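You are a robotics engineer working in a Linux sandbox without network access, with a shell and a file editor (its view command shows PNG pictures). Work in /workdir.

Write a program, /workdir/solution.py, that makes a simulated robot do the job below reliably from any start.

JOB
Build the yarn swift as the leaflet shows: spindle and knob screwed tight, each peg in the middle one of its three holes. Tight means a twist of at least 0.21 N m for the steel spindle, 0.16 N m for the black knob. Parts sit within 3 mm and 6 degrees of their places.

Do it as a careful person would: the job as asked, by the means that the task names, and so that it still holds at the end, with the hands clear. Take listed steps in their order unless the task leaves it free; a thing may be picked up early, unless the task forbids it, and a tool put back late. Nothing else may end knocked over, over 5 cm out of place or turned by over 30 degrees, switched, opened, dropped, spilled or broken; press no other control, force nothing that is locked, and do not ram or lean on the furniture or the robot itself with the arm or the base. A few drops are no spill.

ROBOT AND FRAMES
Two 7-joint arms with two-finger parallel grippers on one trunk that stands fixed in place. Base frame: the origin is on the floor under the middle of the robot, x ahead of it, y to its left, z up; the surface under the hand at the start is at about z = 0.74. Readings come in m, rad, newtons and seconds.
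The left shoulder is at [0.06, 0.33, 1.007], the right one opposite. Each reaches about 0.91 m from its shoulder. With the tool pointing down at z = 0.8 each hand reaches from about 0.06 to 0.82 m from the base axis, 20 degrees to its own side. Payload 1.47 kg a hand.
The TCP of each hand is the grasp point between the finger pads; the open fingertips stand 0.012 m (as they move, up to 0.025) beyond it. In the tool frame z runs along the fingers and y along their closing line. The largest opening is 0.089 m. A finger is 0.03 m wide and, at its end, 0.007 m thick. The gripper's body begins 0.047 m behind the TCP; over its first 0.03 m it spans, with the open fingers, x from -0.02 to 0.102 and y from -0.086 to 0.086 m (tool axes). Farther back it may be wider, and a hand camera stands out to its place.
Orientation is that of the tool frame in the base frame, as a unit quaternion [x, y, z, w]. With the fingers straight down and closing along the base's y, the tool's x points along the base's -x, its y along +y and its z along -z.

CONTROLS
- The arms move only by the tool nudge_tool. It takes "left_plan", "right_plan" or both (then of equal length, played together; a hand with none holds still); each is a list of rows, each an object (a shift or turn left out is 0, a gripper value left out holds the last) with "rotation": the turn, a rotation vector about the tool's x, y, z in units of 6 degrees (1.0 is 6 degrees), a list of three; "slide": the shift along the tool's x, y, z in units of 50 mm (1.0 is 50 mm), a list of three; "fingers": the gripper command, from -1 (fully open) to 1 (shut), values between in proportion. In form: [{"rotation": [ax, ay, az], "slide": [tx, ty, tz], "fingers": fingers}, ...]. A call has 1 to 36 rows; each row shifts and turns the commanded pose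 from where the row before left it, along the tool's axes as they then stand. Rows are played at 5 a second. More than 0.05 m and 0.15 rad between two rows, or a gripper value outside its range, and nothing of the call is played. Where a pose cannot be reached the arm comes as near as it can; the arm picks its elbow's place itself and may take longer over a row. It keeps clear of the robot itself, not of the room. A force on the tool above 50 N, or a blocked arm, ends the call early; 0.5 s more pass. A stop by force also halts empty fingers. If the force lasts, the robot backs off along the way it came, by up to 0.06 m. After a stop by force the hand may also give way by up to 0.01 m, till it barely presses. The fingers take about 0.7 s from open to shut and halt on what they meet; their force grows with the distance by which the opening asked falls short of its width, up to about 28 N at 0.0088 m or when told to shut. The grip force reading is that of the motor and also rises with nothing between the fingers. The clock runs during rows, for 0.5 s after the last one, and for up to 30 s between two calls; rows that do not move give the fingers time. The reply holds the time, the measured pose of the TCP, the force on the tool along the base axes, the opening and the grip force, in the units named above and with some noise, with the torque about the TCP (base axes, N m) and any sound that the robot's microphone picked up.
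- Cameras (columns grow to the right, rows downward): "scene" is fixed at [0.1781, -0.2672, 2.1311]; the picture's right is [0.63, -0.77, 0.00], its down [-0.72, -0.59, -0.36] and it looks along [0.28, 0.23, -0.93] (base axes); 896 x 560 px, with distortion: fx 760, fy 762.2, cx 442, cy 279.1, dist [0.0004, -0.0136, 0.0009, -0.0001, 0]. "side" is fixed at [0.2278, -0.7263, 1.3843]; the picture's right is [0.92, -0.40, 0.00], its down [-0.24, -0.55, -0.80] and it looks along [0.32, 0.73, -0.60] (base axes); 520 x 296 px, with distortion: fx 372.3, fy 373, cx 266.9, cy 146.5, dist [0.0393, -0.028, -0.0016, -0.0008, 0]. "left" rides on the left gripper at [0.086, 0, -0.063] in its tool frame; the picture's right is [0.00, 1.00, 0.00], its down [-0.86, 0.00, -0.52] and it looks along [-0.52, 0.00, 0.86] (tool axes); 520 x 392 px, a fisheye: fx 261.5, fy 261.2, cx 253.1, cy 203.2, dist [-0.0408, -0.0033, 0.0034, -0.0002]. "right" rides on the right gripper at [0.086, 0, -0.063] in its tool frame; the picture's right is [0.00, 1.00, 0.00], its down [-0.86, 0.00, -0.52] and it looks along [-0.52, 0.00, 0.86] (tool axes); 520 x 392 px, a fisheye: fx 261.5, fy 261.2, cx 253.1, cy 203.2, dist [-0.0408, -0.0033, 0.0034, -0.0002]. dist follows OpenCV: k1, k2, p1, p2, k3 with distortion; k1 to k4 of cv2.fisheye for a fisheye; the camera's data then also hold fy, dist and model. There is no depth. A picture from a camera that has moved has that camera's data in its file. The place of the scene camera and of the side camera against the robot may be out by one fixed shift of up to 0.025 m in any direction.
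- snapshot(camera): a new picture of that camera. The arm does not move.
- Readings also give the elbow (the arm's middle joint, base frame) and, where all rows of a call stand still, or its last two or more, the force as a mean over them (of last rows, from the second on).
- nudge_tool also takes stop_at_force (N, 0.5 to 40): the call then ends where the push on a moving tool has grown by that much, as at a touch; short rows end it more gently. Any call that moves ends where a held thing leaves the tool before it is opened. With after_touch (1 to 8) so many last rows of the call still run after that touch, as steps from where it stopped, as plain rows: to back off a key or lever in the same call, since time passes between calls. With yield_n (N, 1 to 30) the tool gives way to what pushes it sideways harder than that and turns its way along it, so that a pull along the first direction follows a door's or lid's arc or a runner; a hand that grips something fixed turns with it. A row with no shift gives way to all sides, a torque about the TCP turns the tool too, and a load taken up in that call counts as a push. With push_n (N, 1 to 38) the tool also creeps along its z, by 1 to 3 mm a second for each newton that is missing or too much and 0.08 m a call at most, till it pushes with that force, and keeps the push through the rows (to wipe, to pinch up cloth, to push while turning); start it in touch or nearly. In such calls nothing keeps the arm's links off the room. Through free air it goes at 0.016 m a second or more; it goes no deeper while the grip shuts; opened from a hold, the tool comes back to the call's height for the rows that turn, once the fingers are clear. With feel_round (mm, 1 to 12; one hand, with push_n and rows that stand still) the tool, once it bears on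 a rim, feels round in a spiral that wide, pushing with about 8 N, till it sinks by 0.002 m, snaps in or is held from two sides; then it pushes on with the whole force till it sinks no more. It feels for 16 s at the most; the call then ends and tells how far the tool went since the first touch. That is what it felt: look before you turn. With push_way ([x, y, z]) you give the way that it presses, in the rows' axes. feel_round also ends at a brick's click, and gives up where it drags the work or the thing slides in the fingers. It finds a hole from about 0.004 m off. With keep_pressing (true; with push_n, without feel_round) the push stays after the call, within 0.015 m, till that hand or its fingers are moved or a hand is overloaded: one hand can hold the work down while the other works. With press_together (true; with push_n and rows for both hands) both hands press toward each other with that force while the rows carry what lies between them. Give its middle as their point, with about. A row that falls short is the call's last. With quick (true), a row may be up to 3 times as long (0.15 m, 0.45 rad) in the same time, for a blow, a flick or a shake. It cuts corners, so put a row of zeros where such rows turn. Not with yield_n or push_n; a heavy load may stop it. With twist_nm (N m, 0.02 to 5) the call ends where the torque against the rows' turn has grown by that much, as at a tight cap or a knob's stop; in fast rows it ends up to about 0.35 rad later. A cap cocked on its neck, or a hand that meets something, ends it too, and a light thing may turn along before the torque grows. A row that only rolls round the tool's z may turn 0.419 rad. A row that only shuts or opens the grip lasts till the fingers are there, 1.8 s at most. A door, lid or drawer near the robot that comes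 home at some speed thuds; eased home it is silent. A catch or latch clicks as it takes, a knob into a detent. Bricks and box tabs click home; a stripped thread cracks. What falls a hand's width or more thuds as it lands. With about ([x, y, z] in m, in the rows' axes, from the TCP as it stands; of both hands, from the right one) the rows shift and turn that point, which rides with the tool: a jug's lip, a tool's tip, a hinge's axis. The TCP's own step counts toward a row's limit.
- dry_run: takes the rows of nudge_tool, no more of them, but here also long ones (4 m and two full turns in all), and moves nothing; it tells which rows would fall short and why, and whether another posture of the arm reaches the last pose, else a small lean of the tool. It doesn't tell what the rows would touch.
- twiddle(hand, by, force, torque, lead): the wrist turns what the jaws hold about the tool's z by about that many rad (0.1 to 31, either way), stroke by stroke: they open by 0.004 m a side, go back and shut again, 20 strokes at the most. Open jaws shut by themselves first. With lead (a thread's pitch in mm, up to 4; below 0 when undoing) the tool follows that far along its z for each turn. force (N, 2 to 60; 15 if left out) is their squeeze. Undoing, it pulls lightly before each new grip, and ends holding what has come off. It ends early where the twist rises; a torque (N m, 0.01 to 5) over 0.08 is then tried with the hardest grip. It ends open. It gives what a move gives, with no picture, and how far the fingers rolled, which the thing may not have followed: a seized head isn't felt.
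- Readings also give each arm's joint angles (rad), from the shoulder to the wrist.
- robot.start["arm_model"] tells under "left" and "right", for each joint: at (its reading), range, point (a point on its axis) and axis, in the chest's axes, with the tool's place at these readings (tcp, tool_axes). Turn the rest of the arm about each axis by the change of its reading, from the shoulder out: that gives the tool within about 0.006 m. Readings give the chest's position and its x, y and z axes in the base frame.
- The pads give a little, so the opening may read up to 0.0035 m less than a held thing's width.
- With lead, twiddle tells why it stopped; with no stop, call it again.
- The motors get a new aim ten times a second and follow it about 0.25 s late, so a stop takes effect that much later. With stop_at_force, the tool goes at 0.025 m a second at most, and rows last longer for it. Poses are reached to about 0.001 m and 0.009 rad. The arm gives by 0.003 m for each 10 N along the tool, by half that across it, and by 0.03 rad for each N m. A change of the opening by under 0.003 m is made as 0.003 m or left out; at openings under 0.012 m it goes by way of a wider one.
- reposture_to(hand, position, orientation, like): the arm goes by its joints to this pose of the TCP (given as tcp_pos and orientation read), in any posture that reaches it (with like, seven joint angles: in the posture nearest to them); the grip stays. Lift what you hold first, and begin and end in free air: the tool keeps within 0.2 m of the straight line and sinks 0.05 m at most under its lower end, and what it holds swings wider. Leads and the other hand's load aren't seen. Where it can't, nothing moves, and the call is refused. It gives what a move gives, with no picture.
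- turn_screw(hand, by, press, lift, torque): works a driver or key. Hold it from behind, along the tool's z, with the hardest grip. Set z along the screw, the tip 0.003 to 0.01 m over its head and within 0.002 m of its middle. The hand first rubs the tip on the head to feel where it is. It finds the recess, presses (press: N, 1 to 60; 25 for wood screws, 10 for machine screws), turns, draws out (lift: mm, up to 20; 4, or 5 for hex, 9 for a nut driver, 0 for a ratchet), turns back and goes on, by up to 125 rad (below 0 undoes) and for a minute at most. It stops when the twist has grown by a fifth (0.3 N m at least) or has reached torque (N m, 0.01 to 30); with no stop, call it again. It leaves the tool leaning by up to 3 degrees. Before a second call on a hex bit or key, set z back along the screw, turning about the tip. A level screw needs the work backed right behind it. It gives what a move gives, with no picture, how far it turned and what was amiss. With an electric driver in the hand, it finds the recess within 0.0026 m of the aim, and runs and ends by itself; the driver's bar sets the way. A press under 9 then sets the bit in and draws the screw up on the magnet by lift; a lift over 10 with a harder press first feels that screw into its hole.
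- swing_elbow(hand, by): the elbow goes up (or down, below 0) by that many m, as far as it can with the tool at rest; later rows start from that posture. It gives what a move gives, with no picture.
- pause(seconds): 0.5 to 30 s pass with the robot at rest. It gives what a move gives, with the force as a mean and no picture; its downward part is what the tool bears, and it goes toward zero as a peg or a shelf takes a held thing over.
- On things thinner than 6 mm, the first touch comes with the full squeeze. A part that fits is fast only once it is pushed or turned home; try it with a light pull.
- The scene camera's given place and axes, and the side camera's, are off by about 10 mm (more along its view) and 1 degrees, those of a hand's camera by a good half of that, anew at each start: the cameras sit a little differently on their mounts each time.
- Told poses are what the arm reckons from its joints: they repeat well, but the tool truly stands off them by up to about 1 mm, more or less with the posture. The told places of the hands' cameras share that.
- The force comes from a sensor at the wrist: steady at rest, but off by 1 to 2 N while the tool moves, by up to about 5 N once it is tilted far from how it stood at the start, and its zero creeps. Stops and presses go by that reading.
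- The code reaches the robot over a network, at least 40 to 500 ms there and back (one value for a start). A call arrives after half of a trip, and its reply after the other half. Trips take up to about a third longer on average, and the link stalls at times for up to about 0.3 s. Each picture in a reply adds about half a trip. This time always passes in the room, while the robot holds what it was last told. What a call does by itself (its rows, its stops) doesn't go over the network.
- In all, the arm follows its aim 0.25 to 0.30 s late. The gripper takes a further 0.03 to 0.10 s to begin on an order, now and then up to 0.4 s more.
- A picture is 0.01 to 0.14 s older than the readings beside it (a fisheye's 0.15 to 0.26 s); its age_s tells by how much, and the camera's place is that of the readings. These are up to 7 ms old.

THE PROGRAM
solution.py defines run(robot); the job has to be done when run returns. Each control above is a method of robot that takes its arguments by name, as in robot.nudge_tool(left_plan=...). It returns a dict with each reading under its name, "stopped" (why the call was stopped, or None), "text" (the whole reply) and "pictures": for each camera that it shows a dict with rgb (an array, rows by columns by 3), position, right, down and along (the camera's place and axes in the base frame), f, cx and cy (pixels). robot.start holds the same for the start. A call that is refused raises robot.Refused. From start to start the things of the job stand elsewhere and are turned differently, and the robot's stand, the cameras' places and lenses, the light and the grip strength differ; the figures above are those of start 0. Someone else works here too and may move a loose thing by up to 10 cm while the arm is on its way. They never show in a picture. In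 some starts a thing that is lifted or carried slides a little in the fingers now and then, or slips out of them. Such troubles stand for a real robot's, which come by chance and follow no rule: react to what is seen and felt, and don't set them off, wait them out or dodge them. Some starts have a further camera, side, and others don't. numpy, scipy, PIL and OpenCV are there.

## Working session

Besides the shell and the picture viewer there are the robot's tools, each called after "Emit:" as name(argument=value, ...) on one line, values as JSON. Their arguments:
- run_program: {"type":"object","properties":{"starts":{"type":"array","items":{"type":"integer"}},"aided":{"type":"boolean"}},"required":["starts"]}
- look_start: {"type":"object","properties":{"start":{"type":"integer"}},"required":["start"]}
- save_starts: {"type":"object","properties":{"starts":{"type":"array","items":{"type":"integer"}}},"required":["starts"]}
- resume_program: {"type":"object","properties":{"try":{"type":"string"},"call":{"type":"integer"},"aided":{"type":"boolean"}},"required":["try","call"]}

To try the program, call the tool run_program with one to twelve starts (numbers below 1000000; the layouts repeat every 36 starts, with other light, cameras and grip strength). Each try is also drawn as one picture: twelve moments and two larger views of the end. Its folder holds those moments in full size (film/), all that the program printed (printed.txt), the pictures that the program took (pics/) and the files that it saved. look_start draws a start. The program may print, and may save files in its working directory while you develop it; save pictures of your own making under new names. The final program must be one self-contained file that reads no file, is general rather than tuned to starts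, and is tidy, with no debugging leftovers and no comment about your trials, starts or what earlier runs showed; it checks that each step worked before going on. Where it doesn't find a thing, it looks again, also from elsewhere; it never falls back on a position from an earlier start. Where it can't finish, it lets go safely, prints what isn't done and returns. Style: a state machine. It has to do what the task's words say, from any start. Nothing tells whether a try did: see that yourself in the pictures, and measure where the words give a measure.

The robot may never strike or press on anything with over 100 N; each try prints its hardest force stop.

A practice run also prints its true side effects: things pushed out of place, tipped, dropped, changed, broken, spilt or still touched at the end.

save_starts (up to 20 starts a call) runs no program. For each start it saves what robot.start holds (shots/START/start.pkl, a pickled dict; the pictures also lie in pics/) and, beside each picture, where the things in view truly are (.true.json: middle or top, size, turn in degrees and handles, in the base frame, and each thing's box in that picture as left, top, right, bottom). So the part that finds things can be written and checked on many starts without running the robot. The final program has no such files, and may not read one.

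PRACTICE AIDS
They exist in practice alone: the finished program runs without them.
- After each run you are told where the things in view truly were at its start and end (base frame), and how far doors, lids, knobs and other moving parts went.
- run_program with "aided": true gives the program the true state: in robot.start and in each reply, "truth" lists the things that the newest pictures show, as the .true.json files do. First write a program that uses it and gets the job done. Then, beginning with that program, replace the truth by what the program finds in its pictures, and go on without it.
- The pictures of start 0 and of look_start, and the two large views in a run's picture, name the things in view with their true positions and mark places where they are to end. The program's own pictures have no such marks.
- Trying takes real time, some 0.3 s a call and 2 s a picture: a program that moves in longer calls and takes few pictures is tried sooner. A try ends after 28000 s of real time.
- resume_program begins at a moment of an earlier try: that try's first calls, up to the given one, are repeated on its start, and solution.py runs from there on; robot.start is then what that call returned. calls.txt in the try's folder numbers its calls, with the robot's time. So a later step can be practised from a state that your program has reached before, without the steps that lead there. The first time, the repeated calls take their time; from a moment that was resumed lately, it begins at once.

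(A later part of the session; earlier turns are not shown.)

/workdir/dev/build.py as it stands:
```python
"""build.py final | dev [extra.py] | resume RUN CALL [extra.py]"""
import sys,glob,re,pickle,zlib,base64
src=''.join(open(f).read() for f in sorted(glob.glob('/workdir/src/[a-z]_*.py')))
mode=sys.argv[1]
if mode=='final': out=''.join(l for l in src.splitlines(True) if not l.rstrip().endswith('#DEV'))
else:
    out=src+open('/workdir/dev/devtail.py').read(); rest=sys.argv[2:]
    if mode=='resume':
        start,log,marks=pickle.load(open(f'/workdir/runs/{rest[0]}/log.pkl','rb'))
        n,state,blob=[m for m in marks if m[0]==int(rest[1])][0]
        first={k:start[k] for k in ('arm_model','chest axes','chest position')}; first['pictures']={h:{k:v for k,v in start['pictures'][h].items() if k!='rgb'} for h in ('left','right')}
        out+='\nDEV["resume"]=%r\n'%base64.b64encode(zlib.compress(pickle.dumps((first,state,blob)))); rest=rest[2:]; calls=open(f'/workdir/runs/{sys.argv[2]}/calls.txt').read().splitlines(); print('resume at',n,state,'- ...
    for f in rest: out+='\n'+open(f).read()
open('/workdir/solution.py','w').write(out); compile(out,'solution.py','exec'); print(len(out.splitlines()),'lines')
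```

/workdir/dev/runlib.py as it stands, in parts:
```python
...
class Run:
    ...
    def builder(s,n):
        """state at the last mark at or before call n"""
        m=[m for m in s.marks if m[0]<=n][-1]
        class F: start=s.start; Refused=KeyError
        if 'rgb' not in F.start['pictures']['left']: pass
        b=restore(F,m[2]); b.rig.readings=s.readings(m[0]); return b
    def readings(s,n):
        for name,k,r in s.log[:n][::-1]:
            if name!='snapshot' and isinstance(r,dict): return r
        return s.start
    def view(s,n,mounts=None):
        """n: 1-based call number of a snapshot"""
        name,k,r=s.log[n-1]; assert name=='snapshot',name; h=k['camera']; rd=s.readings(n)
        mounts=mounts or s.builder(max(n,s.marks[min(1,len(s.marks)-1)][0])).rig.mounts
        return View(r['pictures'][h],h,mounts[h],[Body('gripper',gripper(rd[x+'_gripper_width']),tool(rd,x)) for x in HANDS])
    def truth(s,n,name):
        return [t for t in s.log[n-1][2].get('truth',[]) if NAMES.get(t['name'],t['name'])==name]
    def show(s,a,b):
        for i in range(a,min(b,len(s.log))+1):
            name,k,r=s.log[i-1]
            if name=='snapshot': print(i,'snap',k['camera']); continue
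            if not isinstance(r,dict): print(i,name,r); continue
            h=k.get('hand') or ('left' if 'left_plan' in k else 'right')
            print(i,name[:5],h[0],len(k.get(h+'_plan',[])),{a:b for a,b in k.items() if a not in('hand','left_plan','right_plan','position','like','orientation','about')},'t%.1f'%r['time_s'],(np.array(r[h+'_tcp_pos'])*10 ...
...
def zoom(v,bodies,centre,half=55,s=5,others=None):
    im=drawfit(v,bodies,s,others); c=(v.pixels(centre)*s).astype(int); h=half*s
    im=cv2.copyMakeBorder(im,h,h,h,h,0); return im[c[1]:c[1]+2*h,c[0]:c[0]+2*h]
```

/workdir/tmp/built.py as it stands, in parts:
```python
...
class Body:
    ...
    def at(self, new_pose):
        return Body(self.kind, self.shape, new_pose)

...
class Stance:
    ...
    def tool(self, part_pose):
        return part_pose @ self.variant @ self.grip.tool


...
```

```bash
cd /workdir; cat dev/runlib.py; cat dev/stats.py; cat dev/sub.py; cat dev/plansim.py
```

```text
from lib import *
import built
class Run:
    def __init__(s,name):
        s.start,s.log,s.marks=pickle.load(open(f'/workdir/runs/{name}/log.pkl','rb'))
    def builder(s,n):
        """state at the last mark at or before call n"""
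        m=[m for m in s.marks if m[0]<=n][-1]
        class F: start=s.start; Refused=KeyError
        if 'rgb' not in F.start['pictures']['left']: pass
        b=restore(F,m[2]); b.rig.readings=s.readings(m[0]); return b
    def readings(s,n):
        for name,k,r in s.log[:n][::-1]:
            if name!='snapshot' and isinstance(r,dict): return r
        return s.start
    def view(s,n,mounts=None):
        """n: 1-based call number of a snapshot"""
        name,k,r=s.log[n-1]; assert name=='snapshot',name; h=k['camera']; rd=s.readings(n)
        mounts=mounts or s.builder(max(n,s.marks[min(1,len(s.marks)-1)][0])).rig.mounts
        return View(r['pictures'][h],h,mounts[h],[Body('gripper',gripper(rd[x+'_gripper_width']),tool(rd,x)) for x in HANDS])
    def truth(s,n,name):
        return [t for t in s.log[n-1][2].get('truth',[]) if NAMES.get(t['name'],t['name'])==name]
    def show(s,a,b):
        for i in range(a,min(b,len(s.log))+1):
            name,k,r=s.log[i-1]
            if name=='snapshot': print(i,'snap',k['camera']); continue
            if not isinstance(r,dict): print(i,name,r); continue
            h=k.get('hand') or ('left' if 'left_plan' in k else 'right')
            print(i,name[:5],h[0],len(k.get(h+'_plan',[])),{a:b for a,b in k.items() if a not in('hand','left_plan','right_plan','position','like','orientation','about')},'t%.1f'%r['time_s'],(np.array(r[h+'_tcp_pos'])*1000).round(1),'F',r[h+'_contact_force'],'M',r[h+'_moment'],'w%.1f'%(r[h+'_gripper_width']*1000),r['stopped'] or '')
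def sheet(R,ns,bodies=None,s=1.3,out='tmp/a.png',cols=2):
    ims=[]
    for n in ns:
        v=R.view(n); b=R.builder(n); bs=bodies or b.scene.bodies(); im=drawfit(v,bs,s); cv2.putText(im,'%d %s'%(n,v.hand),(5,20),0,0.6,(0,255,255),2); ims.append(im)
    while len(ims)%cols: ims.append(ims[0]*0)
    cv2.imwrite(out,np.vstack([np.hstack(ims[i:i+cols]) for i in range(0,len(ims),cols)]))
def zoom(v,bodies,centre,half=55,s=5,others=None):
    im=drawfit(v,bodies,s,others); c=(v.pixels(centre)*s).astype(int); h=half*s
    im=cv2.copyMakeBorder(im,h,h,h,h,0); return im[c[1]:c[1]+2*h,c[0]:c[0]+2*h]
import sys,re,glob
pat=sys.argv[1]; what=sys.argv[2]
for d in sorted(glob.glob(f'/workdir/runs/{pat}_*'),key=lambda d:int(d.split('start')[1])):
    L=open(d+'/notes.txt').read().splitlines(); out=[]; cur=None
    for l in L:
        m=re.match(r'(\d+) t=\d+ (\S+) (.*)',l)
        if m:
            cur=[m[2],m[3],[]]; out.append(cur); continue
        if cur: cur[2].append(l.split(None,1)[1])
    res=[]
    for st,step,ls in out:
        sh=''.join(w[:2] if not w.isdigit() else w for w in step.split())
        if what=='peck' and st=='MOUNT':
            g=[l.split()[1] for l in ls if l.startswith('gap')]
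            if g: res.append('%s:%s'%(sh,','.join('%.0f'%float(x) for x in g)))
        if what=='torque' and st=='TIGHTEN':
            res.append('\n   %s grip %s: '%(sh,[l.split()[2] for l in ls if l.startswith('grip')][-1:])+' '.join('%s@%.0f'%(l.split()[1],float(l.split()[3])) if l.startswith('torque') else '|' for l in ls if l.startswith(('torque','grip'))))
        if what=='press' and st=='MOUNT' and 'peg' in step:
            res.append('\n   %s '%sh+' '.join(l.split('[')[0].strip()+(l[l.index('['):l.index(']')+1] if l.startswith('press') else '') for l in ls if l.startswith(('gap','touch','press'))))
    print(d.split('_')[-1],' '.join(res))
def sub(path, old, new, count=1):
    s=open(path).read(); assert s.count(old)>=1, (path, old[:60]); open(path,'w').write(s.replace(old,new,count))
def between(path, a, b, new):
    """replace from the line starting with a up to (not incl.) b"""
    s=open(path).read(); i=s.index(a); j=s.index(b,i+1) if b else len(s); open(path,'w').write(s[:i]+new+s[j:])
G,V,A,P,S,K,M=['/workdir/src/'+n for n in ('a_geometry.py','b_vision.py','c_arms.py','d_plan.py','e_scene.py','f_skills.py','g_machine.py')]
"""Kinematic dry run of the planner on the 36 true layouts (no vision, no physics)."""
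from lib import *
import built, truth as TR
K14=pickle.load(open('/workdir/tmp/known014.pkl','rb'))
def scene_of(n):
    T=TR.truth(n); sc=Scene(); pegs=[np.array(t['centre']) for t in T if t['name']=='wooden peg']
    key='/workdir/runs/014_start%d'%n
    if key in K14:
        for k,p in K14[key]:
            if k in('block','leaflet'): sc.fixtures[k]=part(k,p)
            elif k!='peg': sc.loose.append(part(k,p))
    else:
        for t in T:
            k=NAMES.get(t['name'],t['name'])
            if k in SHAPES and k not in('peg','block','leaflet') and 'centre' in t:
                c=t['centre']
                if k=='spindle':
                    p=turn(z=t['yaw']*DEG+np.pi/2)@resting(k,ATTITUDES[k][0]); p=moved(p,[c[0],c[1],TABLE])
                else: p=shift(c[0],c[1],TABLE)@turn(z=t['yaw']*DEG)
                sc.loose.append(part(k,p))
        y=[t['yaw'] for t in T if t['name']=='wooden peg'][0]*DEG; y=wrap(y,np.pi/2); c=np.mean(pegs,0)+0.025*level(y)
        sc.fixtures['block']=part('block',shift(c[0],c[1],TABLE)@turn(z=y))
        sp=[b for b in sc.loose if b.kind=='spindle']
        if sp and overlap(sp[0],sc.fixtures['block'])>0.002: sp[0].pose=turned_about(sp[0].pose,sp[0].middle,np.pi)
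        sc.fixtures['leaflet']=part('leaflet',shift(max(0.79,max(b.skin()[:,0].max() for b in sc.loose if abs(b.middle[1])<0.3)+0.02),0,TABLE)@turn(y=LEAFLET_LEAN))
    sc.socketed={part('peg',np.eye(4)):s for s in PEG_SOCKETS}; sc.loose+=sc.socketed; sc.move(sc.fixtures['block'],sc.fixtures['block'].pose)
    pts=np.vstack([sc.area]+[b.skin()[:,:2] for b in sc.loose]); sc.area=np.array([pts.min(0),pts.max(0)])
    return sc
class Fake:
    Refused=KeyError
    def __init__(s,n): s.start=TR.start(n)
class Sim(Builder):
    def say(s,x): s.out.append(x)
    def lay_aside(s,body,t):
        s.scene.remove(body); s.scene.loose.append(body.at(t.give.variant)); s.say('ASIDE(%s %.1f g%d)'%(body.kind,t.cost,GRIPS[body.kind].index(t.take.grip)))
    def pick(s,body,st):
        s.scene.remove(body)
        if body.kind=="spindle": s.say("g%d o%d c%.1f"%(GRIPS["spindle"].index(st.grip),st.opening*1000,st.cost))
    def hand_over(s,t): s.say('H%.2f'%t.meeting[2,3])
    def on_mount(s):
        t=s.transfer; s.say('%s:%s%.1f'%(''.join(w[:2] for w in s.step.name.split()),t.give.hand[0],t.cost))
        if s.step.kind=='peg':
            s.parked=set(HANDS); s.hold_arm(OTHER[t.give.hand])
        s.scene.swift.add(s.step); return State.DONE if s.step.name==STOP else State.NEXT_STEP
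    def hold_swift(s,*a): pass
    def park(s,h): pass
    def tighten(s,*a): return 1.0
    def on_recover(s): return State.DONE
    def turn_about(s,*a,**k): return True
    def release(s,*a): pass
    def sight_swift(s,v): pass
    def on_inspect(s): return State.DONE
def simulate(n,edit=None):
    b=Sim(Fake(n)); b.out=[]; b.parked=set(HANDS); b.rig.look=lambda h:None; b.rig.readings=dict(b.rig.readings,stopped=None)
    b.scene=scene_of(n); kinds=[x.kind for x in b.scene.loose]
    if len(kinds)<13: return print(n,'incomplete truth')
    b.scene.swift=b.scene.choose_site(); t0=time.time(); DEV['notes'].clear()
    if edit: edit(b)
    b.run(State.NEXT_STEP)
    extra=[' '.join(l.split()[1:]) .replace('tighten plan','T').replace('turn ','').replace(' arm','') for l in DEV['notes'] if 'tighten plan' in l or ' turn ' in l]
    print(n,b.scene.swift.centre[:2].round(2),' '.join(b.out),'|' ,'; '.join(extra) if VERB else '','%.0fs'%(time.time()-t0),flush=True)
VERB=False; import os; STOP=os.environ.get('STOP')
if __name__=='__main__':
    VERB=len(sys.argv)<6
    for n in map(int,sys.argv[1:]): simulate(n)
```

```bash
cd /workdir; grep -n "" runs/025_start2/notes.txt | sed -n 1,110p | cut -c1-170
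```

```text
1:0 t=0 SURVEY beech foot
2:   30 find spacer [643.0 -193.2 753.0] 0.00
3:   30 find ring [630.9 -297.1 744.0] 0.00
4:   30 find ring [492.6 -357.6 744.0] 0.00
5:   30 find knob [523.7 -262.2 750.0] 0.00
6:   30 find spindle [752.5 165.7 751.7] 98.50
7:   30 missing []
8:   30 site [0.49 -0.05 0.74] 70.00
9:30 t=64 CLEAR_WAY beech foot
10:   30 aside beech arm left 1.87 [0.37 0.21]
11:   32 sight beech arm [0.50 -0.11 -0.00] 1.00 174
12:   34 grip 28.10 27.60 [-0.30 0.0 0.10]
13:   37 load [-0.04 -0.07 0.01] [-0.02 0.08 0.03] 1.00 148
14:40 t=102 CLEAR_WAY beech foot
15:   40 aside walnut arm right 1.72 [0.25 -0.09]
16:   43   ERR walnut arm [-75.2 65.9 0.00] tilt 0 0.00
17:   43 sight walnut arm [-14.0 2.7 -0.00] 0.03 10
18:   43 MISHAP the walnut arm is not where it was
19:43 t=111 RECOVER beech foot
20:44 t=114 SEARCH beech foot
21:   48 find walnut arm [446.6 -203.4 749.0] 0.00
22:   48 missing []
23:48 t=124 FETCH beech foot
24:   48 plan right right 1.87 0.00 0.99 68.00
25:   50   ERR beech foot [-0.57 1.9 0.00] tilt 0 0.00
26:   50 sight beech foot [0.24 -0.44 -0.00] 1.00 110
27:   52 grip 38.20 28.00 [0.20 -0.30 0.50]
28:53 t=138 MOUNT beech foot
29:   55   ERR beech foot [-0.04 1.7 0.20] tilt 1 0.47
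30:   55 load [0.39 -0.05 0.05] [-0.04 0.06 -0.14] 1.00 86
31:58 t=152 CHECK beech foot
32:   59 swift [-0.21 0.16 -0.00] 1.00 [70.1]
33:   59 check beech foot [-0.08 -0.34 -0.80] 1.00 110 110
34:59 t=152 FETCH walnut foot
35:   59 plan right right 1.70 0.00 2.08 68.00
36:   61   ERR walnut foot [0.20 1.7 -0.00] tilt 0 0.00
37:   61 sight walnut foot [-0.54 -0.81 -0.00] 1.00 103
38:   63 grip 38.20 28.00 [0.20 -0.40 0.20]
39:64 t=166 MOUNT walnut foot
40:   66   ERR walnut foot [-0.32 1.6 -0.27] tilt 0 0.50
41:   66 load [-0.01 -0.05 0.04] [-0.06 -0.16 0.07] 0.99 69
42:   66 swift [0.34 0.48 -0.00] 1.00 [70.2]
43:   66   ERR beech foot [0.13 1.6 -0.00] tilt 0 0.00
44:   66 aim beech foot [-0.01 -0.02 -0.00] 1.00 85
45:   69 gap -0.02 [-0.30 -0.60 1.1]
46:70 t=182 CHECK walnut foot
47:   71 swift [0.18 0.42 -0.00] 0.98 [70.2 160.0]
48:   71   ERR walnut foot [-0.69 2.1 -0.00] tilt 0 0.00
49:   71 check walnut foot [-0.33 0.08 -1.0] 1.00 83 83
50:71 t=182 FETCH spindle
51:   71 plan left right 6.01 2.13 2.91 20.00
52:   74   ERR spindle [-0.46 -1.5 0.71] tilt 98 98.50
53:   74 sight spindle [1.5 -2.0 0.00] 0.88 64
54:   77 grip 7.60 27.40 [0.30 0.10 0.20]
55:   78 !! stopped in row 4 (left hand): the held thing left the tool; the commanded pose is now the measured one
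56:   78 MISHAP stopped in row 4 (left hand): the held thing left the tool; the commanded pose is now the measured one
57:78 t=204 RECOVER spindle
58:79 t=207 SEARCH spindle
59:   83 find spindle [759.4 168.0 751.7] 98.50
60:   83 missing []
61:83 t=217 FETCH spindle
62:   83 plan left right 5.79 2.13 2.91 30.00
63:   85   ERR spindle [0.38 -1.7 0.71] tilt 98 98.50
64:   85 sight spindle [0.04 -0.71 -0.00] 0.92 47
65:   88 grip 7.60 27.70 [-0.10 0.10 -0.50]
66:89 t=235 HAND_OVER spindle
67:   93 handover [-4.3 -4.8 -0.27] [0.35 -5.0 0.01] 0.72 79
68:   98 grip 7.60 28.30 [-0.20 -1.4 -0.70]
69:100 t=264 MOUNT spindle
70:   102   ERR spindle [-7.9 5.6 4.6] tilt 12 0.45
71:   102 load [0.55 -0.26 0.02] [0.20 0.04 -0.00] 0.85 52
72:   102 swift [-0.15 -0.83 -0.00] 0.84 [70.1 160.0]
73:   102 aim walnut foot [0.32 -0.11 -0.00] 0.84 71
74:   107 gap 17.05 [0.40 -1.0 0.10]
75:   109 gap 17.15 [0.60 -1.1 0.0]
76:   111 gap 16.35 [0.50 -0.90 -0.10]
77:   113 gap 16.65 [0.30 -1.3 -0.20]
78:   115 gap 16.85 [0.60 -0.70 0.60]
79:   117 gap 17.05 [0.80 -1.0 -0.40]
80:   119 gap 16.15 [0.60 -0.90 0.10]
81:   121 gap 16.55 [0.70 -0.80 -0.10]
82:   123 gap 16.05 [0.40 -0.40 0.10]
83:   125 gap 16.35 [0.40 -0.70 -0.20]
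84:   127 gap 15.95 [0.80 -0.80 -0.30]
85:   128 MISHAP it does not go home
86:128 t=315 RECOVER spindle
87:129 t=316 SEARCH spindle
88:   133 missing []
89:133 t=326 MOUNT spindle
90:   135 slid? 0.92 55 [2.8 -0.37 0.03] 0.94 59
91:   135   ERR spindle [-5.5 4.6 -0.81] tilt 17 1.44
92:   135 load [0.01 -0.15 4.8] [0.02 1.4 -0.01] 0.94 59
93:   135 swift [0.20 0.30 0.00] 0.84 [70.2 160.0]
94:   135 aim walnut foot [-0.19 0.14 -0.00] 0.86 69
95:   140 gap 11.29 [0.90 -1.2 -0.60]
96:   142 gap 11.19 [0.30 -1.1 0.0]
97:   144 gap 10.99 [0.50 -0.80 0.0]
98:   146 gap 11.19 [0.40 -0.80 -0.70]
99:   148 gap 10.89 [0.40 -1.0 -0.10]
100:   150 gap 10.39 [0.50 -0.80 -0.80]
101:   152 gap 10.29 [0.40 -0.70 -0.60]
102:   154 gap 9.89 [0.40 -0.70 -0.20]
103:   156 gap 9.79 [0.50 -0.90 -0.50]
104:   158 gap 9.89 [0.80 -0.70 -0.20]
105:   160 gap 9.49 [0.80 -0.80 0.0]
106:   161 MISHAP it does not go home
107:161 t=381 RECOVER spindle
108:162 t=382 SEARCH spindle
109:   166 missing []
110:166 t=392 SET_DOWN spindle
```

```bash
cd /workdir; sed -n 110,175p runs/025_start2/notes.txt | cut -c1-150; cat > tmp/q.py <<'E'
import sys; sys.path.insert(0,'/workdir/dev')
from runlib import *
R=Run('025_start2')
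for n in (85,92,93,102,135):
    print(n,R.log[n-1][0],[(t['centre'],t['tilt'],t['yaw']) for t in R.truth(n,'spindle')])
R.show(88,102)
ims=[]
for n in (92,93,102,135):
    v=R.view(n); b=R.builder(n); 
    T=R.truth(n,'spindle'); c=np.array(T[0]['centre'])
    ld=list(b.loads.items())[0]; body=ld[1].body.at(tool(R.readings(n),ld[0])@ld[1].body.pose)
    ims.append(zoom(v,[body],c,half=90,s=3))
cv2.imwrite('tmp/a.png',np.vstack([np.hstack(ims[:2]),np.hstack(ims[2:])]))
E
python3 dev/build.py dev; python3 tmp/q.py
```

```text
166 t=392 SET_DOWN spindle
   168 slid? 0.94 60 [2.6 -0.27 0.03] 0.91 61
   168   ERR spindle [3.9 6.3 -2.0] tilt 20 0.51
   168 load [2.6 -0.27 0.03] [-0.05 0.34 -0.00] 0.94 60
171 t=406 FETCH spindle
   171 plan right right 0.93 0.00 2.91 38.00
   173   ERR spindle [44.5 42.1 43.0] tilt 98 0.00
   173 sight spindle [-0.73 -1.7 -0.00] 0.20 23
   173 MISHAP the spindle is not where it was
173 t=409 RECOVER spindle
174 t=412 SEARCH spindle
   180 find spindle [281.2 -41.3 751.7] 98.50
   180 missing []
180 t=433 FETCH spindle
   180 plan right left 1.11 0.00 3.06 59.50
   182 sight spindle [-0.55 -1.2 -0.00] 0.44 62
   185 grip 29.50 28.00 [0.30 -1.2 -0.10]
186 t=448 HAND_OVER spindle
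   190 handover [0.36 -2.2 -1.5] [0.74 0.01 -0.00] 0.81 124
   193 grip 7.90 28.20 [0.10 0.10 -0.20]
195 t=474 MOUNT spindle
   197 load [-0.99 0.01 -0.03] [0.13 0.29 -0.00] 0.96 42
   197 swift [-0.25 -1.0 -0.00] 0.98 [70.0 160.1]
   197 aim walnut foot [-0.27 0.38 -0.00] 0.98 151
   201 gap -1.09 [0.0 -0.10 -0.20]
   202 stroke 4.56 [-0.31 0.50 -1.1] [-0.20 0.30 2.3] 0.01 False
   204 stroke 9.79 [-0.11 0.00 -2.8] [-0.20 -0.40 2.1] 0.02 False
   207 stroke 15.04 [-0.01 -1.2 -3.0] [-0.60 -1.3 1.8] -0.02 False
   209 stroke 20.28 [0.59 0.90 -5.1] [-0.90 0.50 2.9] 0.02 False
   211 stroke 25.53 [-0.41 -0.50 -5.9] [-0.70 1.6 3.8] 0.01 False
   213 stroke 30.77 [0.29 0.80 -7.0] [-0.10 0.50 2.9] 0.02 False
   215 stroke 36.01 [0.09 -1.00 -7.5] [-0.30 -1.8 2.8] 0.06 False
216 t=561 CHECK spindle
   217 swift [-3.8 -0.62 -0.00] 0.69 [42.6 133.8]
   217 check spindle [0.01 0.01 -0.85] 0.97 68 70
217 t=561 TIGHTEN spindle
   217 tighten plan 4.01 4
   220 swift [-0.43 2.8 -0.00] 0.93 [43.0 133.9]
   222 grip 38.20 28.20 [0.50 -0.80 0.10]
   224 swift [-0.05 -2.5 -0.00] 1.00 [43.0 134.3]
   229 grip 29.20 28.20 [0.10 0.20 -2.4]
   233 torque 0.15 0.02 4.90 -0.14
   236 torque 0.01 0.02 6.89 -0.21
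   239 torque 0.08 0.02 8.32 -0.24
   242 torque 0.03 0.02 10.06 -0.23
   245 torque 0.04 0.02 11.95 -0.22
   248 torque 0.09 0.02 13.50 -0.26
   251 torque 0.03 0.02 15.43 -0.01
   254 torque 0.12 0.02 16.82 -0.30
   257 torque 0.07 0.02 18.63 -0.04
   260 torque 0.22 0.02 20.32 -0.28
   263 swift [1.3 0.54 -0.00] 1.00 [42.4 133.5]
   268 grip 28.80 28.40 [-0.30 -1.0 0.10]
   272 torque 0.15 -0.01 2.25 -0.12
   275 torque 0.28 -0.01 3.81 -0.10
278 t=682 FETCH spacer
   278 plan right right 1.28 0.00 2.02 57.00
   280   ERR spacer [-0.67 1.8 0.00] tilt 0 0.00
   280 sight spacer [-0.40 -0.06 -0.00] 1.00 62
   283 grip 25.90 28.00 [-0.10 -0.70 -0.20]
284 t=698 MOUNT spacer
   286 slid? 1.00 24 [1.6 -0.16 0.02] 1.00 23
   286   ERR spacer [-2.3 0.59 -1.7] tilt 0 0.24
   286 load [0.24 -0.09 1.2] [-0.10 0.31 -0.00] 1.00 23
   286 swift [0.54 2.2 -0.00] 0.94 [42.0 133.3]
   286   ERR spindle [-0.02 2.2 -0.00] tilt 0 0.00
2393 lines
85 snapshot [([0.759, 0.169, 0.751], 98, 31.0)]
92 snapshot [([0.417, 0.097, 0.861], 57, 140.0)]
93 snapshot [([0.417, 0.097, 0.861], 57, 140.0)]
102 snapshot [([0.497, -0.054, 0.84], 12, -143.0)]
135 snapshot [([0.496, -0.054, 0.842], 17, -140.0)]
88 nudge l 1 {} t232.8 [766.3 113.4 778.5] F [-0.1, 0.1, -0.5] M [-0.06, -0.03, -0.04] w7.6 
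89 nudge l 4 {} t234.6 [766.  113.5 808.4] F [0.2, 0.1, -1.5] M [-0.07, 0.0, -0.01] w7.6 
90 nudge l 23 {} t240.2 [448.7 150.  845.3] F [0.5, 0.0, -1.4] M [0.02, 0.01, -0.04] w7.2 
91 nudge r 19 {} t245.8 [378.9  27.8 940.4] F [-0.4, -1.1, -1.0] M [0.22, -0.06, -0.01] w31.7 
92 snap left
93 snap right
94 nudge r 18 {'stop_at_force': 4} t251.7 [400.4  71.2 901.4] F [-0.2, -1.4, -0.8] M [0.24, -0.04, 0.02] w31.7 
95 nudge r 3 {} t253.3 [401.3  71.9 902.2] F [-0.5, -0.9, -0.9] M [0.19, -0.07, -0.03] w31.7 
96 nudge r 3 {} t254.9 [400.5  71.  902.3] F [-0.6, -0.9, -0.9] M [0.19, -0.08, -0.05] w31.7 
97 nudge r 3 {} t256.6 [400.6  71.  901.3] F [-0.3, -1.1, -1.1] M [0.23, -0.06, -0.01] w31.7 
98 nudge r 1 {} t258.2 [400.   71.6 901.5] F [-0.2, -1.4, -0.7] M [0.24, -0.08, 0.01] w7.6 
99 nudge l 9 {} t261.2 [473.  192.9 888. ] F [0.7, 0.1, -0.2] M [-0.04, 0.06, -0.07] w23.8 
100 nudge l 10 {} t264.3 [ 379.2  439.4 1030.8] F [-0.2, -0.3, -0.4] M [0.03, -0.02, 0.0] w23.8 
101 nudge r 18 {} t269.1 [490.2 -48.9 890.4] F [0.1, -0.7, 0.0] M [0.11, 0.03, -0.01] w7.6 
102 snap right
```

View /workdir/tmp/a.png

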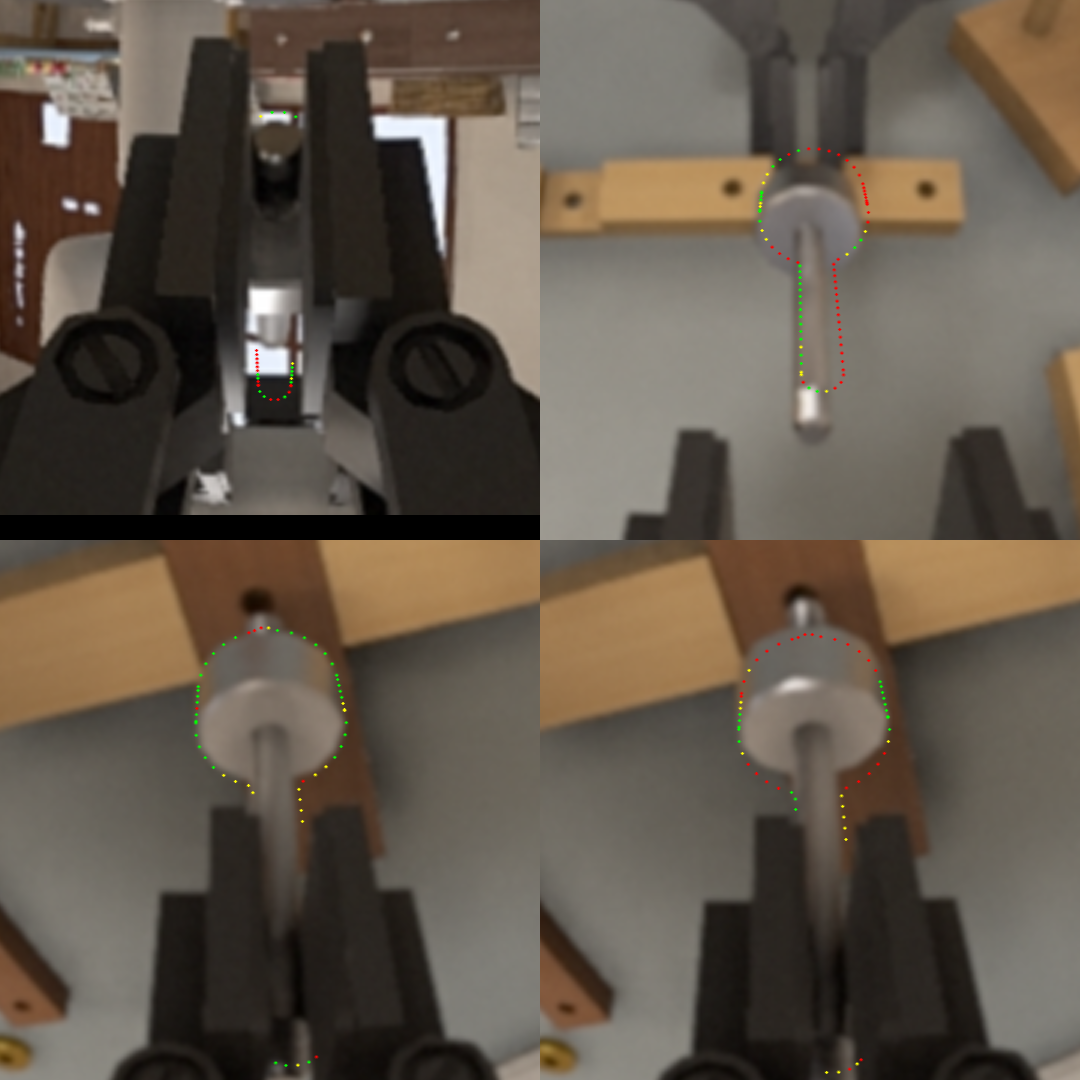

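```bash
cd /workdir; cat > tmp/q.py <<'E'
import sys; sys.path.insert(0,'/workdir/dev')
from runlib import *
for name in sys.argv[1:]:
    R=Run(name); print(name)
    for i,(n,st,_) in enumerate(R.marks):
        if st!='TIGHTEN': continue
        b=R.builder(n); c=b.scene.swift.centre; end=R.marks[i+1][0]; out=[]; h=None
        for j in range(n,end):
            nm,k,r=R.log[j]
            if not isinstance(r,dict): continue
            if nm=='snapshot':
                out.append('\n  [%s]'%' '.join('%s %.0f'%(x[:7],t['yaw']) for x in ('walnut foot','spindle','knob','walnut arm') for t in R.truth(j+1,x)[:1] if b.step.kind=='knob' or x in('walnut foot','spindle'))); continue
            if 'about' in k: h='left' if 'left_plan' in k else 'right'
            if h and ('about' in k or nm=='pause'):
                m=r[h+'_moment'][2]+np.cross(np.array(r[h+'_tcp_pos'])-c,r[h+'_contact_force'])[2]
                out.append(('%.0f'%(m*100) if nm=='pause' else '|%s%.0f'%('S' if r['stopped'] else '',m*100)))
        print(' ',b.step.name,' '.join(out))
E
python3 tmp/q.py 025_start2 025_start3 025_start4
```

```text
025_start2
  spindle 
  [walnut  -46 spindle -55] 
  [walnut  -46 spindle -55] |S-19 |28 25 9 |-4 1 4 |11 16 3 |22 11 -2 |23 9 4 |24 16 5 |10 16 -6 |21 5 21 |30 20 -1 |35 19 28 
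  [walnut  -47 spindle -62] -2 -1 |S-24 |26 18 9 |34 33 20
  knob 
  [walnut  -57 spindle -71 knob 10 walnut  -13] 
  [walnut  -58 spindle -71 knob 10 walnut  -13] |S-11 |13 6 3 |17 8 6 |15 9 5 |15 8 5 |11 8 6 |11 7 5 |8 5 5 |6 4 4 |-1 -1 -1 |-4 -4 -4 
  [walnut  -58 spindle -79 knob 1 walnut  -21]
  knob 
  [walnut  -58 spindle -79 knob 1 walnut  -12] 
  [walnut  -58 spindle -79 knob 1 walnut  -12] |S-17 |21 12 7 |23 13 8 |22 18 11 |23 14 9 |23 15 10 |24 15 11 |29 19 14 |28 19 14 |28 19 15 |27 19 15 
  [walnut  -58 spindle -84 knob -13 walnut  -16] -5 -5 |S-30 |15 14 10 |36 26 19
025_start3
  spindle 
  [walnut  -70 spindle -91] 
  [walnut  -70 spindle -91] |S-16 |24 10 18 |20 13 21 |21 13 21 |32 31 6 |32 25 29
  knob 
  [walnut  -82 spindle -113 knob 10 walnut  142] 
  [walnut  -81 spindle -113 knob 10 walnut  142] |S-7 |10 5 4 |10 5 5 |11 5 4 |12 5 5 |13 5 5 |12 5 5 |18 6 4 |15 6 5 |15 7 5 |19 7 5 
  [walnut  -81 spindle -128 knob -13 walnut  130]
  knob 
  [walnut  -79 spindle -126 knob -11 walnut  144] 
  [walnut  -79 spindle -126 knob -11 walnut  144] |S-21 |13 15 10 |9 8 5 |11 7 4 |6 3 4 |4 5 3 |-1 -3 -3 |-1 -2 -1 |19 18 16 |22 20 13 |17 14 17 
  [walnut  -80 spindle -126 knob -15 walnut  144] -1 -1 |S-21 |18 10 11 |14 10 8 |12 8 10 |9 6 7 |7 8 5 |4 4 3 |-1 -1 -2 |-2 -2 -3 |12 12 11 |23 23 19
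025_start4
  spindle 
  [walnut  -59 spindle -32] 
  [walnut  -59 spindle -32] |S-14 |21 17 12 |23 9 9 |19 23 23 |28 14 2 |25 29 15 |29 19 19 |33 28 20 |31 21 18 |27 16 17 |29 17 12 
  [walnut  -59 spindle -38] 3 3 |S-13 |16 16 10 |18 15 15 |22 21 20 |25 12 17 |24 21 17 |18 12 19 |29 16 20 |30 25 15 |34 18 26 |24 20 18 
  [walnut  -59 spindle -40] 3 5 |S-18 |19 12 6 |18 10 14 |19 18 13 |15 4 16 |28 30 7 |23 17 -1 |17 1 20 |26 30 16 |21 16 11 |35 16 20 
  [walnut  -60 spindle -42] 5 4 |S1 |20 26 3 |26 17 15 |19 7 1 |21 11 8 |25 10 -7 |27 10 -2 |23 -1 3 |28 14 13 |27 7 14 |29 28 14 
  [walnut  -60 spindle -44] 7 5 |S-9 |31 7 28 |26 29 -1 |16 2 2 |24 26 13 |24 3 1 |23 7 -2 |15 26 6 |23 24 14 |13 0 4 |33 28 25 
  [walnut  -60 spindle -45] 3 5 |S-16 |29 15 27 |24 16 11 |22 16 1 |23 27 10 |20 19 21 |17 15 17 |19 14 2 |31 30 18 |22 -1 13 |21 28 20 
  [walnut  -61 spindle -46] 3 4 |S-20 |14 17 10 |31 39 18 |29 31 30
  knob 
  [walnut  -50 spindle -36 knob 36 walnut  174] 
  [walnut  -50 spindle -36 knob 36 walnut  174] |S-2 |14 8 8 |17 8 7 |16 9 9 |17 10 9 |21 11 9 |19 10 9 |19 10 9 |21 10 8 |20 10 8 |20 11 9 
  [walnut  -50 spindle -52 knob 15 walnut  165]
  knob 
  [walnut  -50 spindle -52 knob 15 walnut  176] 
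  [walnut  -50 spindle -52 knob 15 walnut  176] |S2 |17 8 8 |19 11 7 |19 9 8 |19 9 8 |17 10 8 |20 9 8 |19 11 7 |22 10 8 |21 10 8 |22 11 9 
  [walnut  -50 spindle -65 knob -4 walnut  162]
  knob 
  [walnut  -50 spindle -65 knob -4 walnut  174] 
  [walnut  -50 spindle -65 knob -4 walnut  174] |S-13 |21 11 10 |24 12 10 |25 12 11 |23 12 11 |22 13 11 |28 15 11 |31 14 11 |29 13 11 |31 15 12 |31 17 12 
  [walnut  -51 spindle -77 knob -22 walnut  165]
  knob 
  [walnut  -51 spindle -77 knob -22 walnut  175] 
  [walnut  -51 spindle -78 knob -22 walnut  175] |S-9 |26 14 11 |38 14 11 |31 14 11 |31 13 11 |29 12 10 |28 12 10 |26 12 10 |25 13 11 |22 12 11 |23 12 10 
  [walnut  -51 spindle -88 knob -33 walnut  165]
  knob 
  [walnut  -51 spindle -88 knob -33 walnut  173] 
  [walnut  -51 spindle -88 knob -33 walnut  173] |S-7 |26 14 12 |29 15 13 |36 16 14 |30 16 14 |26 15 14 |27 15 14 |24 14 13 |23 16 13 |21 14 13 |20 15 13 
  [walnut  -51 spindle -96 knob -40 walnut  166]
  knob 
  [walnut  -51 spindle -95 knob -40 walnut  174] 
  [walnut  -51 spindle -96 knob -40 walnut  174] |S-17 |15 11 11 |13 11 10 |11 10 10 |9 9 8 |7 6 5 |0 0 -1 |10 8 8 |21 12 10 |23 12 10 |32 15 11 
  [walnut  -52 spindle -99 knob -43 walnut  171] 0 0 |S-6 |19 13 12 |18 13 12 |17 12 11 |15 11 11 |14 11 11 |11 9 8 |8 7 6 |0 0 0 |0 -1 0 |18 13 12 
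  [walnut  -52 spindle -100 knob -45 walnut  170] -1 -1 |S-17 |21 14 13 |21 13 12 |23 14 13 |16 13 12 |17 4 4 |14 12 12 |9 8 7 |7 6 5 |0 0 -1 |0 0 -1 
  [walnut  -52 spindle -102 knob -47 walnut  168] 0 0 |S-11 |24 15 13 |22 13 13 |22 13 13 |20 14 13 |21 12 12 |16 11 11 |15 12 11 |12 12 11 |13 11 10 |9 7 7 
  [walnut  -52 spindle -105 knob -50 walnut  165] 0 1 |S-17 |25 16 13 |24 14 12 |24 12 11 |22 12 13 |21 12 12 |20 12 13 |20 14 14 |16 13 11 |16 13 12 |13 12 11 
  [walnut  -52 spindle -109 knob -54 walnut  160] 0 0 |S-7 |26 17 13 |29 15 14 |29 15 13 |30 17 14 |28 16 13 |28 16 13 |25 14 12 |23 13 12 |21 17 13 |20 14 13 
  [walnut  -52 spindle -116 knob -61 walnut  160] 0 0 |S0 |30 18 13 |41 21 14 |42 21 15 |38 24 16 |44 23 16 |41 22 16 |46 23 17 |47 23 17 |42 26 18
```

```bash
cd /workdir; python3 dev/stats.py 025 press; cat > tmp/q2.py <<'E'
import sys; sys.path.insert(0,'/workdir/dev')
from runlib import *
for name in sys.argv[1:]:
    R=Run(name); print(name)
    sn=[j+1 for j,(nm,k,r) in enumerate(R.log) if nm=='snapshot']
    for n in sn[-2:]:
        T=R.log[n-1][2]['truth']
        print(n,[(t['name'].replace('wooden ','')[:8],[round(x*1000) for x in t['centre']],t['tilt']) for t in T if 'centre' in t and ('wooden peg'==t['name'] or 'arm' in t['name'])])
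E
python3 tmp/q2.py 025_start2 025_start3 025_start4 025_start7
```

```text
start1 
start2 
   pe1 gap 7.50 touch 8.30 press 13[0.41 -0.31 -2.4] touch -2.20 
   pe2 gap 8.50 touch 9.20 press 13[0.49 0.27 4.8] touch 4.80 press 22[0.49 -0.53 -3.8] touch -3.60 
   pe3 gap -1.00 touch -0.20 press 13[0.50 -0.07 -2.1] touch -2.20 
   pe4 gap 10.60 touch 11.00 press 13[0.03 -0.27 5.4] touch 5.10 press 22[0.93 -0.77 -5.6] touch -5.70
start3 
   pe2 gap -1.05 touch -0.50 press 13[0.17 -0.51 -2.7] touch -2.80 
   pe3 gap 6.59 touch 8.00 press 13[0.71 -0.28 -1.9] touch -2.30 
   pe4 gap 13.10 gap 12.50 gap -3.20 touch -1.30 press 13[0.18 0.01 -2.7] touch -2.70 
   pe1 gap 5.29 touch 5.90 press 13[0.66 -0.02 -1.7] touch -1.80
start4 
   pe1  
   pe1  
   pe1 gap 7.20 touch 7.40 press 13[0.07 -0.00 3.9] touch 3.90 press 22[0.87 -0.40 -5.7] touch -5.70 
   pe2 gap 2.90 touch 2.70 press 13[0.54 0.27 -2.9] touch -3.00 
   pe3 gap -1.30 touch -0.30 press 13[-0.10 0.03 -2.0] touch -2.00 
   pe4 gap 7.20 touch 7.50 press 13[0.27 0.14 3.2] touch 2.90 press 22[0.47 -0.56 -5.9] touch -5.90
start5 
start7 
   pe4 gap 3.60 touch 3.90 press 13[0.08 -0.21 -2.8] touch -3.10 
   pe1  
   pe1  
   pe1 gap 8.00 touch 8.20 press 13[0.33 -0.04 4.6] touch 4.30 press 22[0.63 -0.24 -3.9] touch -3.60 
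   pe2  
   pe2  
   pe2 gap -1.80 touch -0.70 press 13[0.39 -0.36 -2.9] touch -2.90 
   pe3  
   pe3 gap -0.91 touch 0.20 press 13[0.94 -0.23 -1.9] touch -2.00
025_start2
692 [('beech ar', [489, -50, 825], 0), ('walnut a', [490, -51, 825], 0), ('peg', [466, -157, 866], 1), ('peg', [513, 56, 866], 2), ('peg', [595, -75, 866], 3), ('peg', [385, -27, 869], 4)]
695 [('beech ar', [489, -50, 825], 0), ('walnut a', [490, -51, 825], 0), ('peg', [466, -157, 866], 1), ('peg', [513, 56, 866], 2), ('peg', [595, -75, 866], 3), ('peg', [385, -27, 869], 4)]
025_start3
556 [('beech ar', [515, -26, 825], 0), ('walnut a', [515, -26, 825], 0), ('peg', [602, -91, 866], 1), ('peg', [426, 41, 866], 1), ('peg', [578, 63, 866], 1), ('peg', [451, -114, 866], 1)]
559 [('beech ar', [515, -26, 825], 0), ('walnut a', [515, -26, 825], 0), ('peg', [602, -91, 866], 1), ('peg', [426, 41, 866], 1), ('peg', [578, 63, 866], 1), ('peg', [451, -114, 866], 1)]
025_start4
1246 [('beech ar', [523, -37, 825], 0), ('walnut a', [523, -37, 825], 0), ('peg', [507, -145, 866], 2), ('peg', [540, 70, 866], 2), ('peg', [630, -53, 866], 3), ('peg', [416, -21, 866], 1)]
1249 [('beech ar', [523, -37, 825], 0), ('walnut a', [523, -37, 825], 0), ('peg', [507, -145, 866], 2), ('peg', [540, 70, 866], 2), ('peg', [630, -53, 866], 3), ('peg', [416, -21, 866], 1)]
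025_start7
947 [('beech ar', [516, -121, 825], 0), ('walnut a', [516, -121, 825], 0), ('peg', [477, -223, 866], 1), ('peg', [556, -19, 866], 1), ('peg', [620, -157, 866], 1), ('peg', [414, -84, 868], 2)]
949 [('beech ar', [516, -121, 825], 0), ('walnut a', [516, -121, 825], 0), ('peg', [477, -223, 866], 1), ('peg', [556, -19, 866], 1), ('peg', [620, -157, 866], 1), ('peg', [414, -84, 868], 2)]
```

```bash
cd /workdir; ls runs/025_start4 | head -20; cat runs/025_start4/printed.txt; cat > tmp/q2.py <<'E'
import sys; sys.path.insert(0,'/workdir/dev')
from runlib import *
R=Run('025_start4')
sn=[j+1 for j,(nm,k,r) in enumerate(R.log) if nm=='snapshot']
for t in R.log[sn[-1]-1][2]['truth']:
    if any(k in t['name'] for k in('knob','spindle')): print(t)
print([m[:2] for m in Run('025_start3').marks if m[1] in('TIGHTEN',)])
print([m[:2] for m in R.marks if m[1] in('TIGHTEN',)])
n=[m[0] for m in R.marks if m[1]=='TIGHTEN'][1]
for j in range(n+10,n+16): print(R.log[j][2]['text'][:700] if R.log[j][0]!='snapshot' else '','\n--')
E
python3 tmp/q2.py | cut -c1-400 | head -90
```

```text
calls.txt
film
film.png
log.pkl
notes.txt
pics
printed.txt
solution.py
spindle: tightened with 0.27 N m
knob: the swift is not where it was
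knob: the swift is not where it was
knob: the swift is not where it was
knob: the swift is not where it was
knob: the swift is not where it was
knob: tightened with 0.22 N m
peg 2: the swift is not where it was
peg 1: the swift is not where it was
peg 1: the swift is not where it was
peg 4: the fingers did not close on the part
The swift is built.
calls 1250 real 4043
{'name': 'steel spindle', 'centre': [0.523, -0.037, 0.799], 'size': [0.03, 0.03, 0.108], 'yaw': -131.0, 'tilt': 0, 'foot_top_z': [0.745, 0.853]}
{'name': 'black knob', 'centre': [0.523, -0.037, 0.853], 'size': [0.03, 0.029, 0.02], 'yaw': -75.0, 'tilt': 0, 'foot_top_z': [0.843, 0.863]}
[(106, 'TIGHTEN'), (260, 'TIGHTEN'), (320, 'TIGHTEN')]
[(107, 'TIGHTEN'), (476, 'TIGHTEN'), (540, 'TIGHTEN'), (601, 'TIGHTEN'), (662, 'TIGHTEN'), (722, 'TIGHTEN'), (782, 'TIGHTEN')]
 
--
time_s: 859.1
left_tcp_pos: [0.5239, -0.0302, 0.8737]
left_orientation: [0.999, -0.054, 0.001, 0.0]
left_contact_force: [-0.1, -0.1, -0.1]
left_mean force: [-0.05, -0.1, -0.09]
left_moment: [0.02, -0.02, 0.02]
left_gripper_width: 0.0603
left_grip_force: 0.0
left_joint angles: [0.637, 0.48, 0.028, 1.67, -0.016, 0.991, 0.562]
left_elbow: [0.2051, 0.221, 1.2429]
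right_tcp_pos: [0.5854, -0.1043, 0.7706]
right_orientation: [0.868, -0.405, -0.26, -0.121]
right_contact_force: [0.0, -1.3, -0.3]
right_mean force: [0.13, -1.16, -0.47]
right_moment: [0.16, 0.04, -0.03]
right_gripper_width: 0.038
right_grip_force: 27.7
right_joint angles: [-0.03, 0.829, 0.333, 1.504, 0.298, 1.131, 0.941]
right_elbow: [0 
--
time_s: 860.1
left_tcp_pos: [0.524, -0.0302, 0.8738]
left_orientation: [0.999, -0.054, 0.001, 0.0]
left_contact_force: [-0.1, -0.1, 0.1]
left_mean force: [-0.03, -0.08, -0.05]
left_moment: [0.02, -0.03, 0.03]
left_gripper_width: 0.0603
left_grip_force: 0.1
left_joint angles: [0.637, 0.478, 0.028, 1.67, -0.016, 0.991, 0.562]
left_elbow: [0.2051, 0.221, 1.2429]
right_tcp_pos: [0.5854, -0.1043, 0.7706]
right_orientation: [0.868, -0.405, -0.26, -0.121]
right_contact_force: [0.3, -1.2, -0.5]
right_mean force: [0.14, -1.15, -0.46]
right_moment: [0.17, 0.11, -0.01]
right_gripper_width: 0.038
right_grip_force: 28.2
right_joint angles: [-0.03, 0.829, 0.333, 1.504, 0.298, 1.131, 0.941]
right_elbow: [0 
--
time_s: 861.2
left_tcp_pos: [0.524, -0.0302, 0.8738]
left_orientation: [0.999, -0.054, 0.001, 0.0]
left_contact_force: [0.0, -0.1, 0.0]
left_mean force: [-0.05, -0.08, -0.04]
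left_moment: [0.02, -0.01, 0.03]
left_gripper_width: 0.0603
left_grip_force: 0.1
left_joint angles: [0.637, 0.478, 0.028, 1.67, -0.016, 0.991, 0.562]
left_elbow: [0.2051, 0.221, 1.2429]
right_tcp_pos: [0.5854, -0.1043, 0.7706]
right_orientation: [0.868, -0.405, -0.26, -0.121]
right_contact_force: [0.2, -1.0, -0.6]
right_mean force: [0.16, -1.12, -0.48]
right_moment: [0.16, 0.09, 0.0]
right_gripper_width: 0.038
right_grip_force: 27.8
right_joint angles: [-0.03, 0.829, 0.333, 1.504, 0.298, 1.131, 0.941]
right_elbow: [0.31 
--
time_s: 862.4
left_tcp_pos: [0.524, -0.0299, 0.8739]
left_orientation: [0.999, -0.054, 0.001, -0.001]
left_contact_force: [0.1, -0.1, 0.1]
left_mean force: [-0.04, 0.08, 0.04]
left_moment: [0.05, -0.03, 0.03]
left_gripper_width: 0.0291
left_grip_force: 28.2
left_joint angles: [0.637, 0.478, 0.028, 1.67, -0.017, 0.991, 0.562]
left_elbow: [0.2051, 0.221, 1.2429]
right_tcp_pos: [0.5854, -0.1044, 0.7706]
right_orientation: [0.868, -0.405, -0.26, -0.121]
right_contact_force: [0.1, -1.3, -0.5]
right_mean force: [0.1, -1.25, -0.39]
right_moment: [0.15, 0.07, -0.01]
right_gripper_width: 0.038
right_grip_force: 27.8
right_joint angles: [-0.03, 0.829, 0.333, 1.504, 0.298, 1.131, 0.941]
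right_elbow: [0 
--
time_s: 863.7
left_tcp_pos: [0.5241, -0.0298, 0.8738]
left_orientation: [0.996, -0.089, 0.001, 0.0]
left_contact_force: [-0.2, -0.5, -0.1]
```

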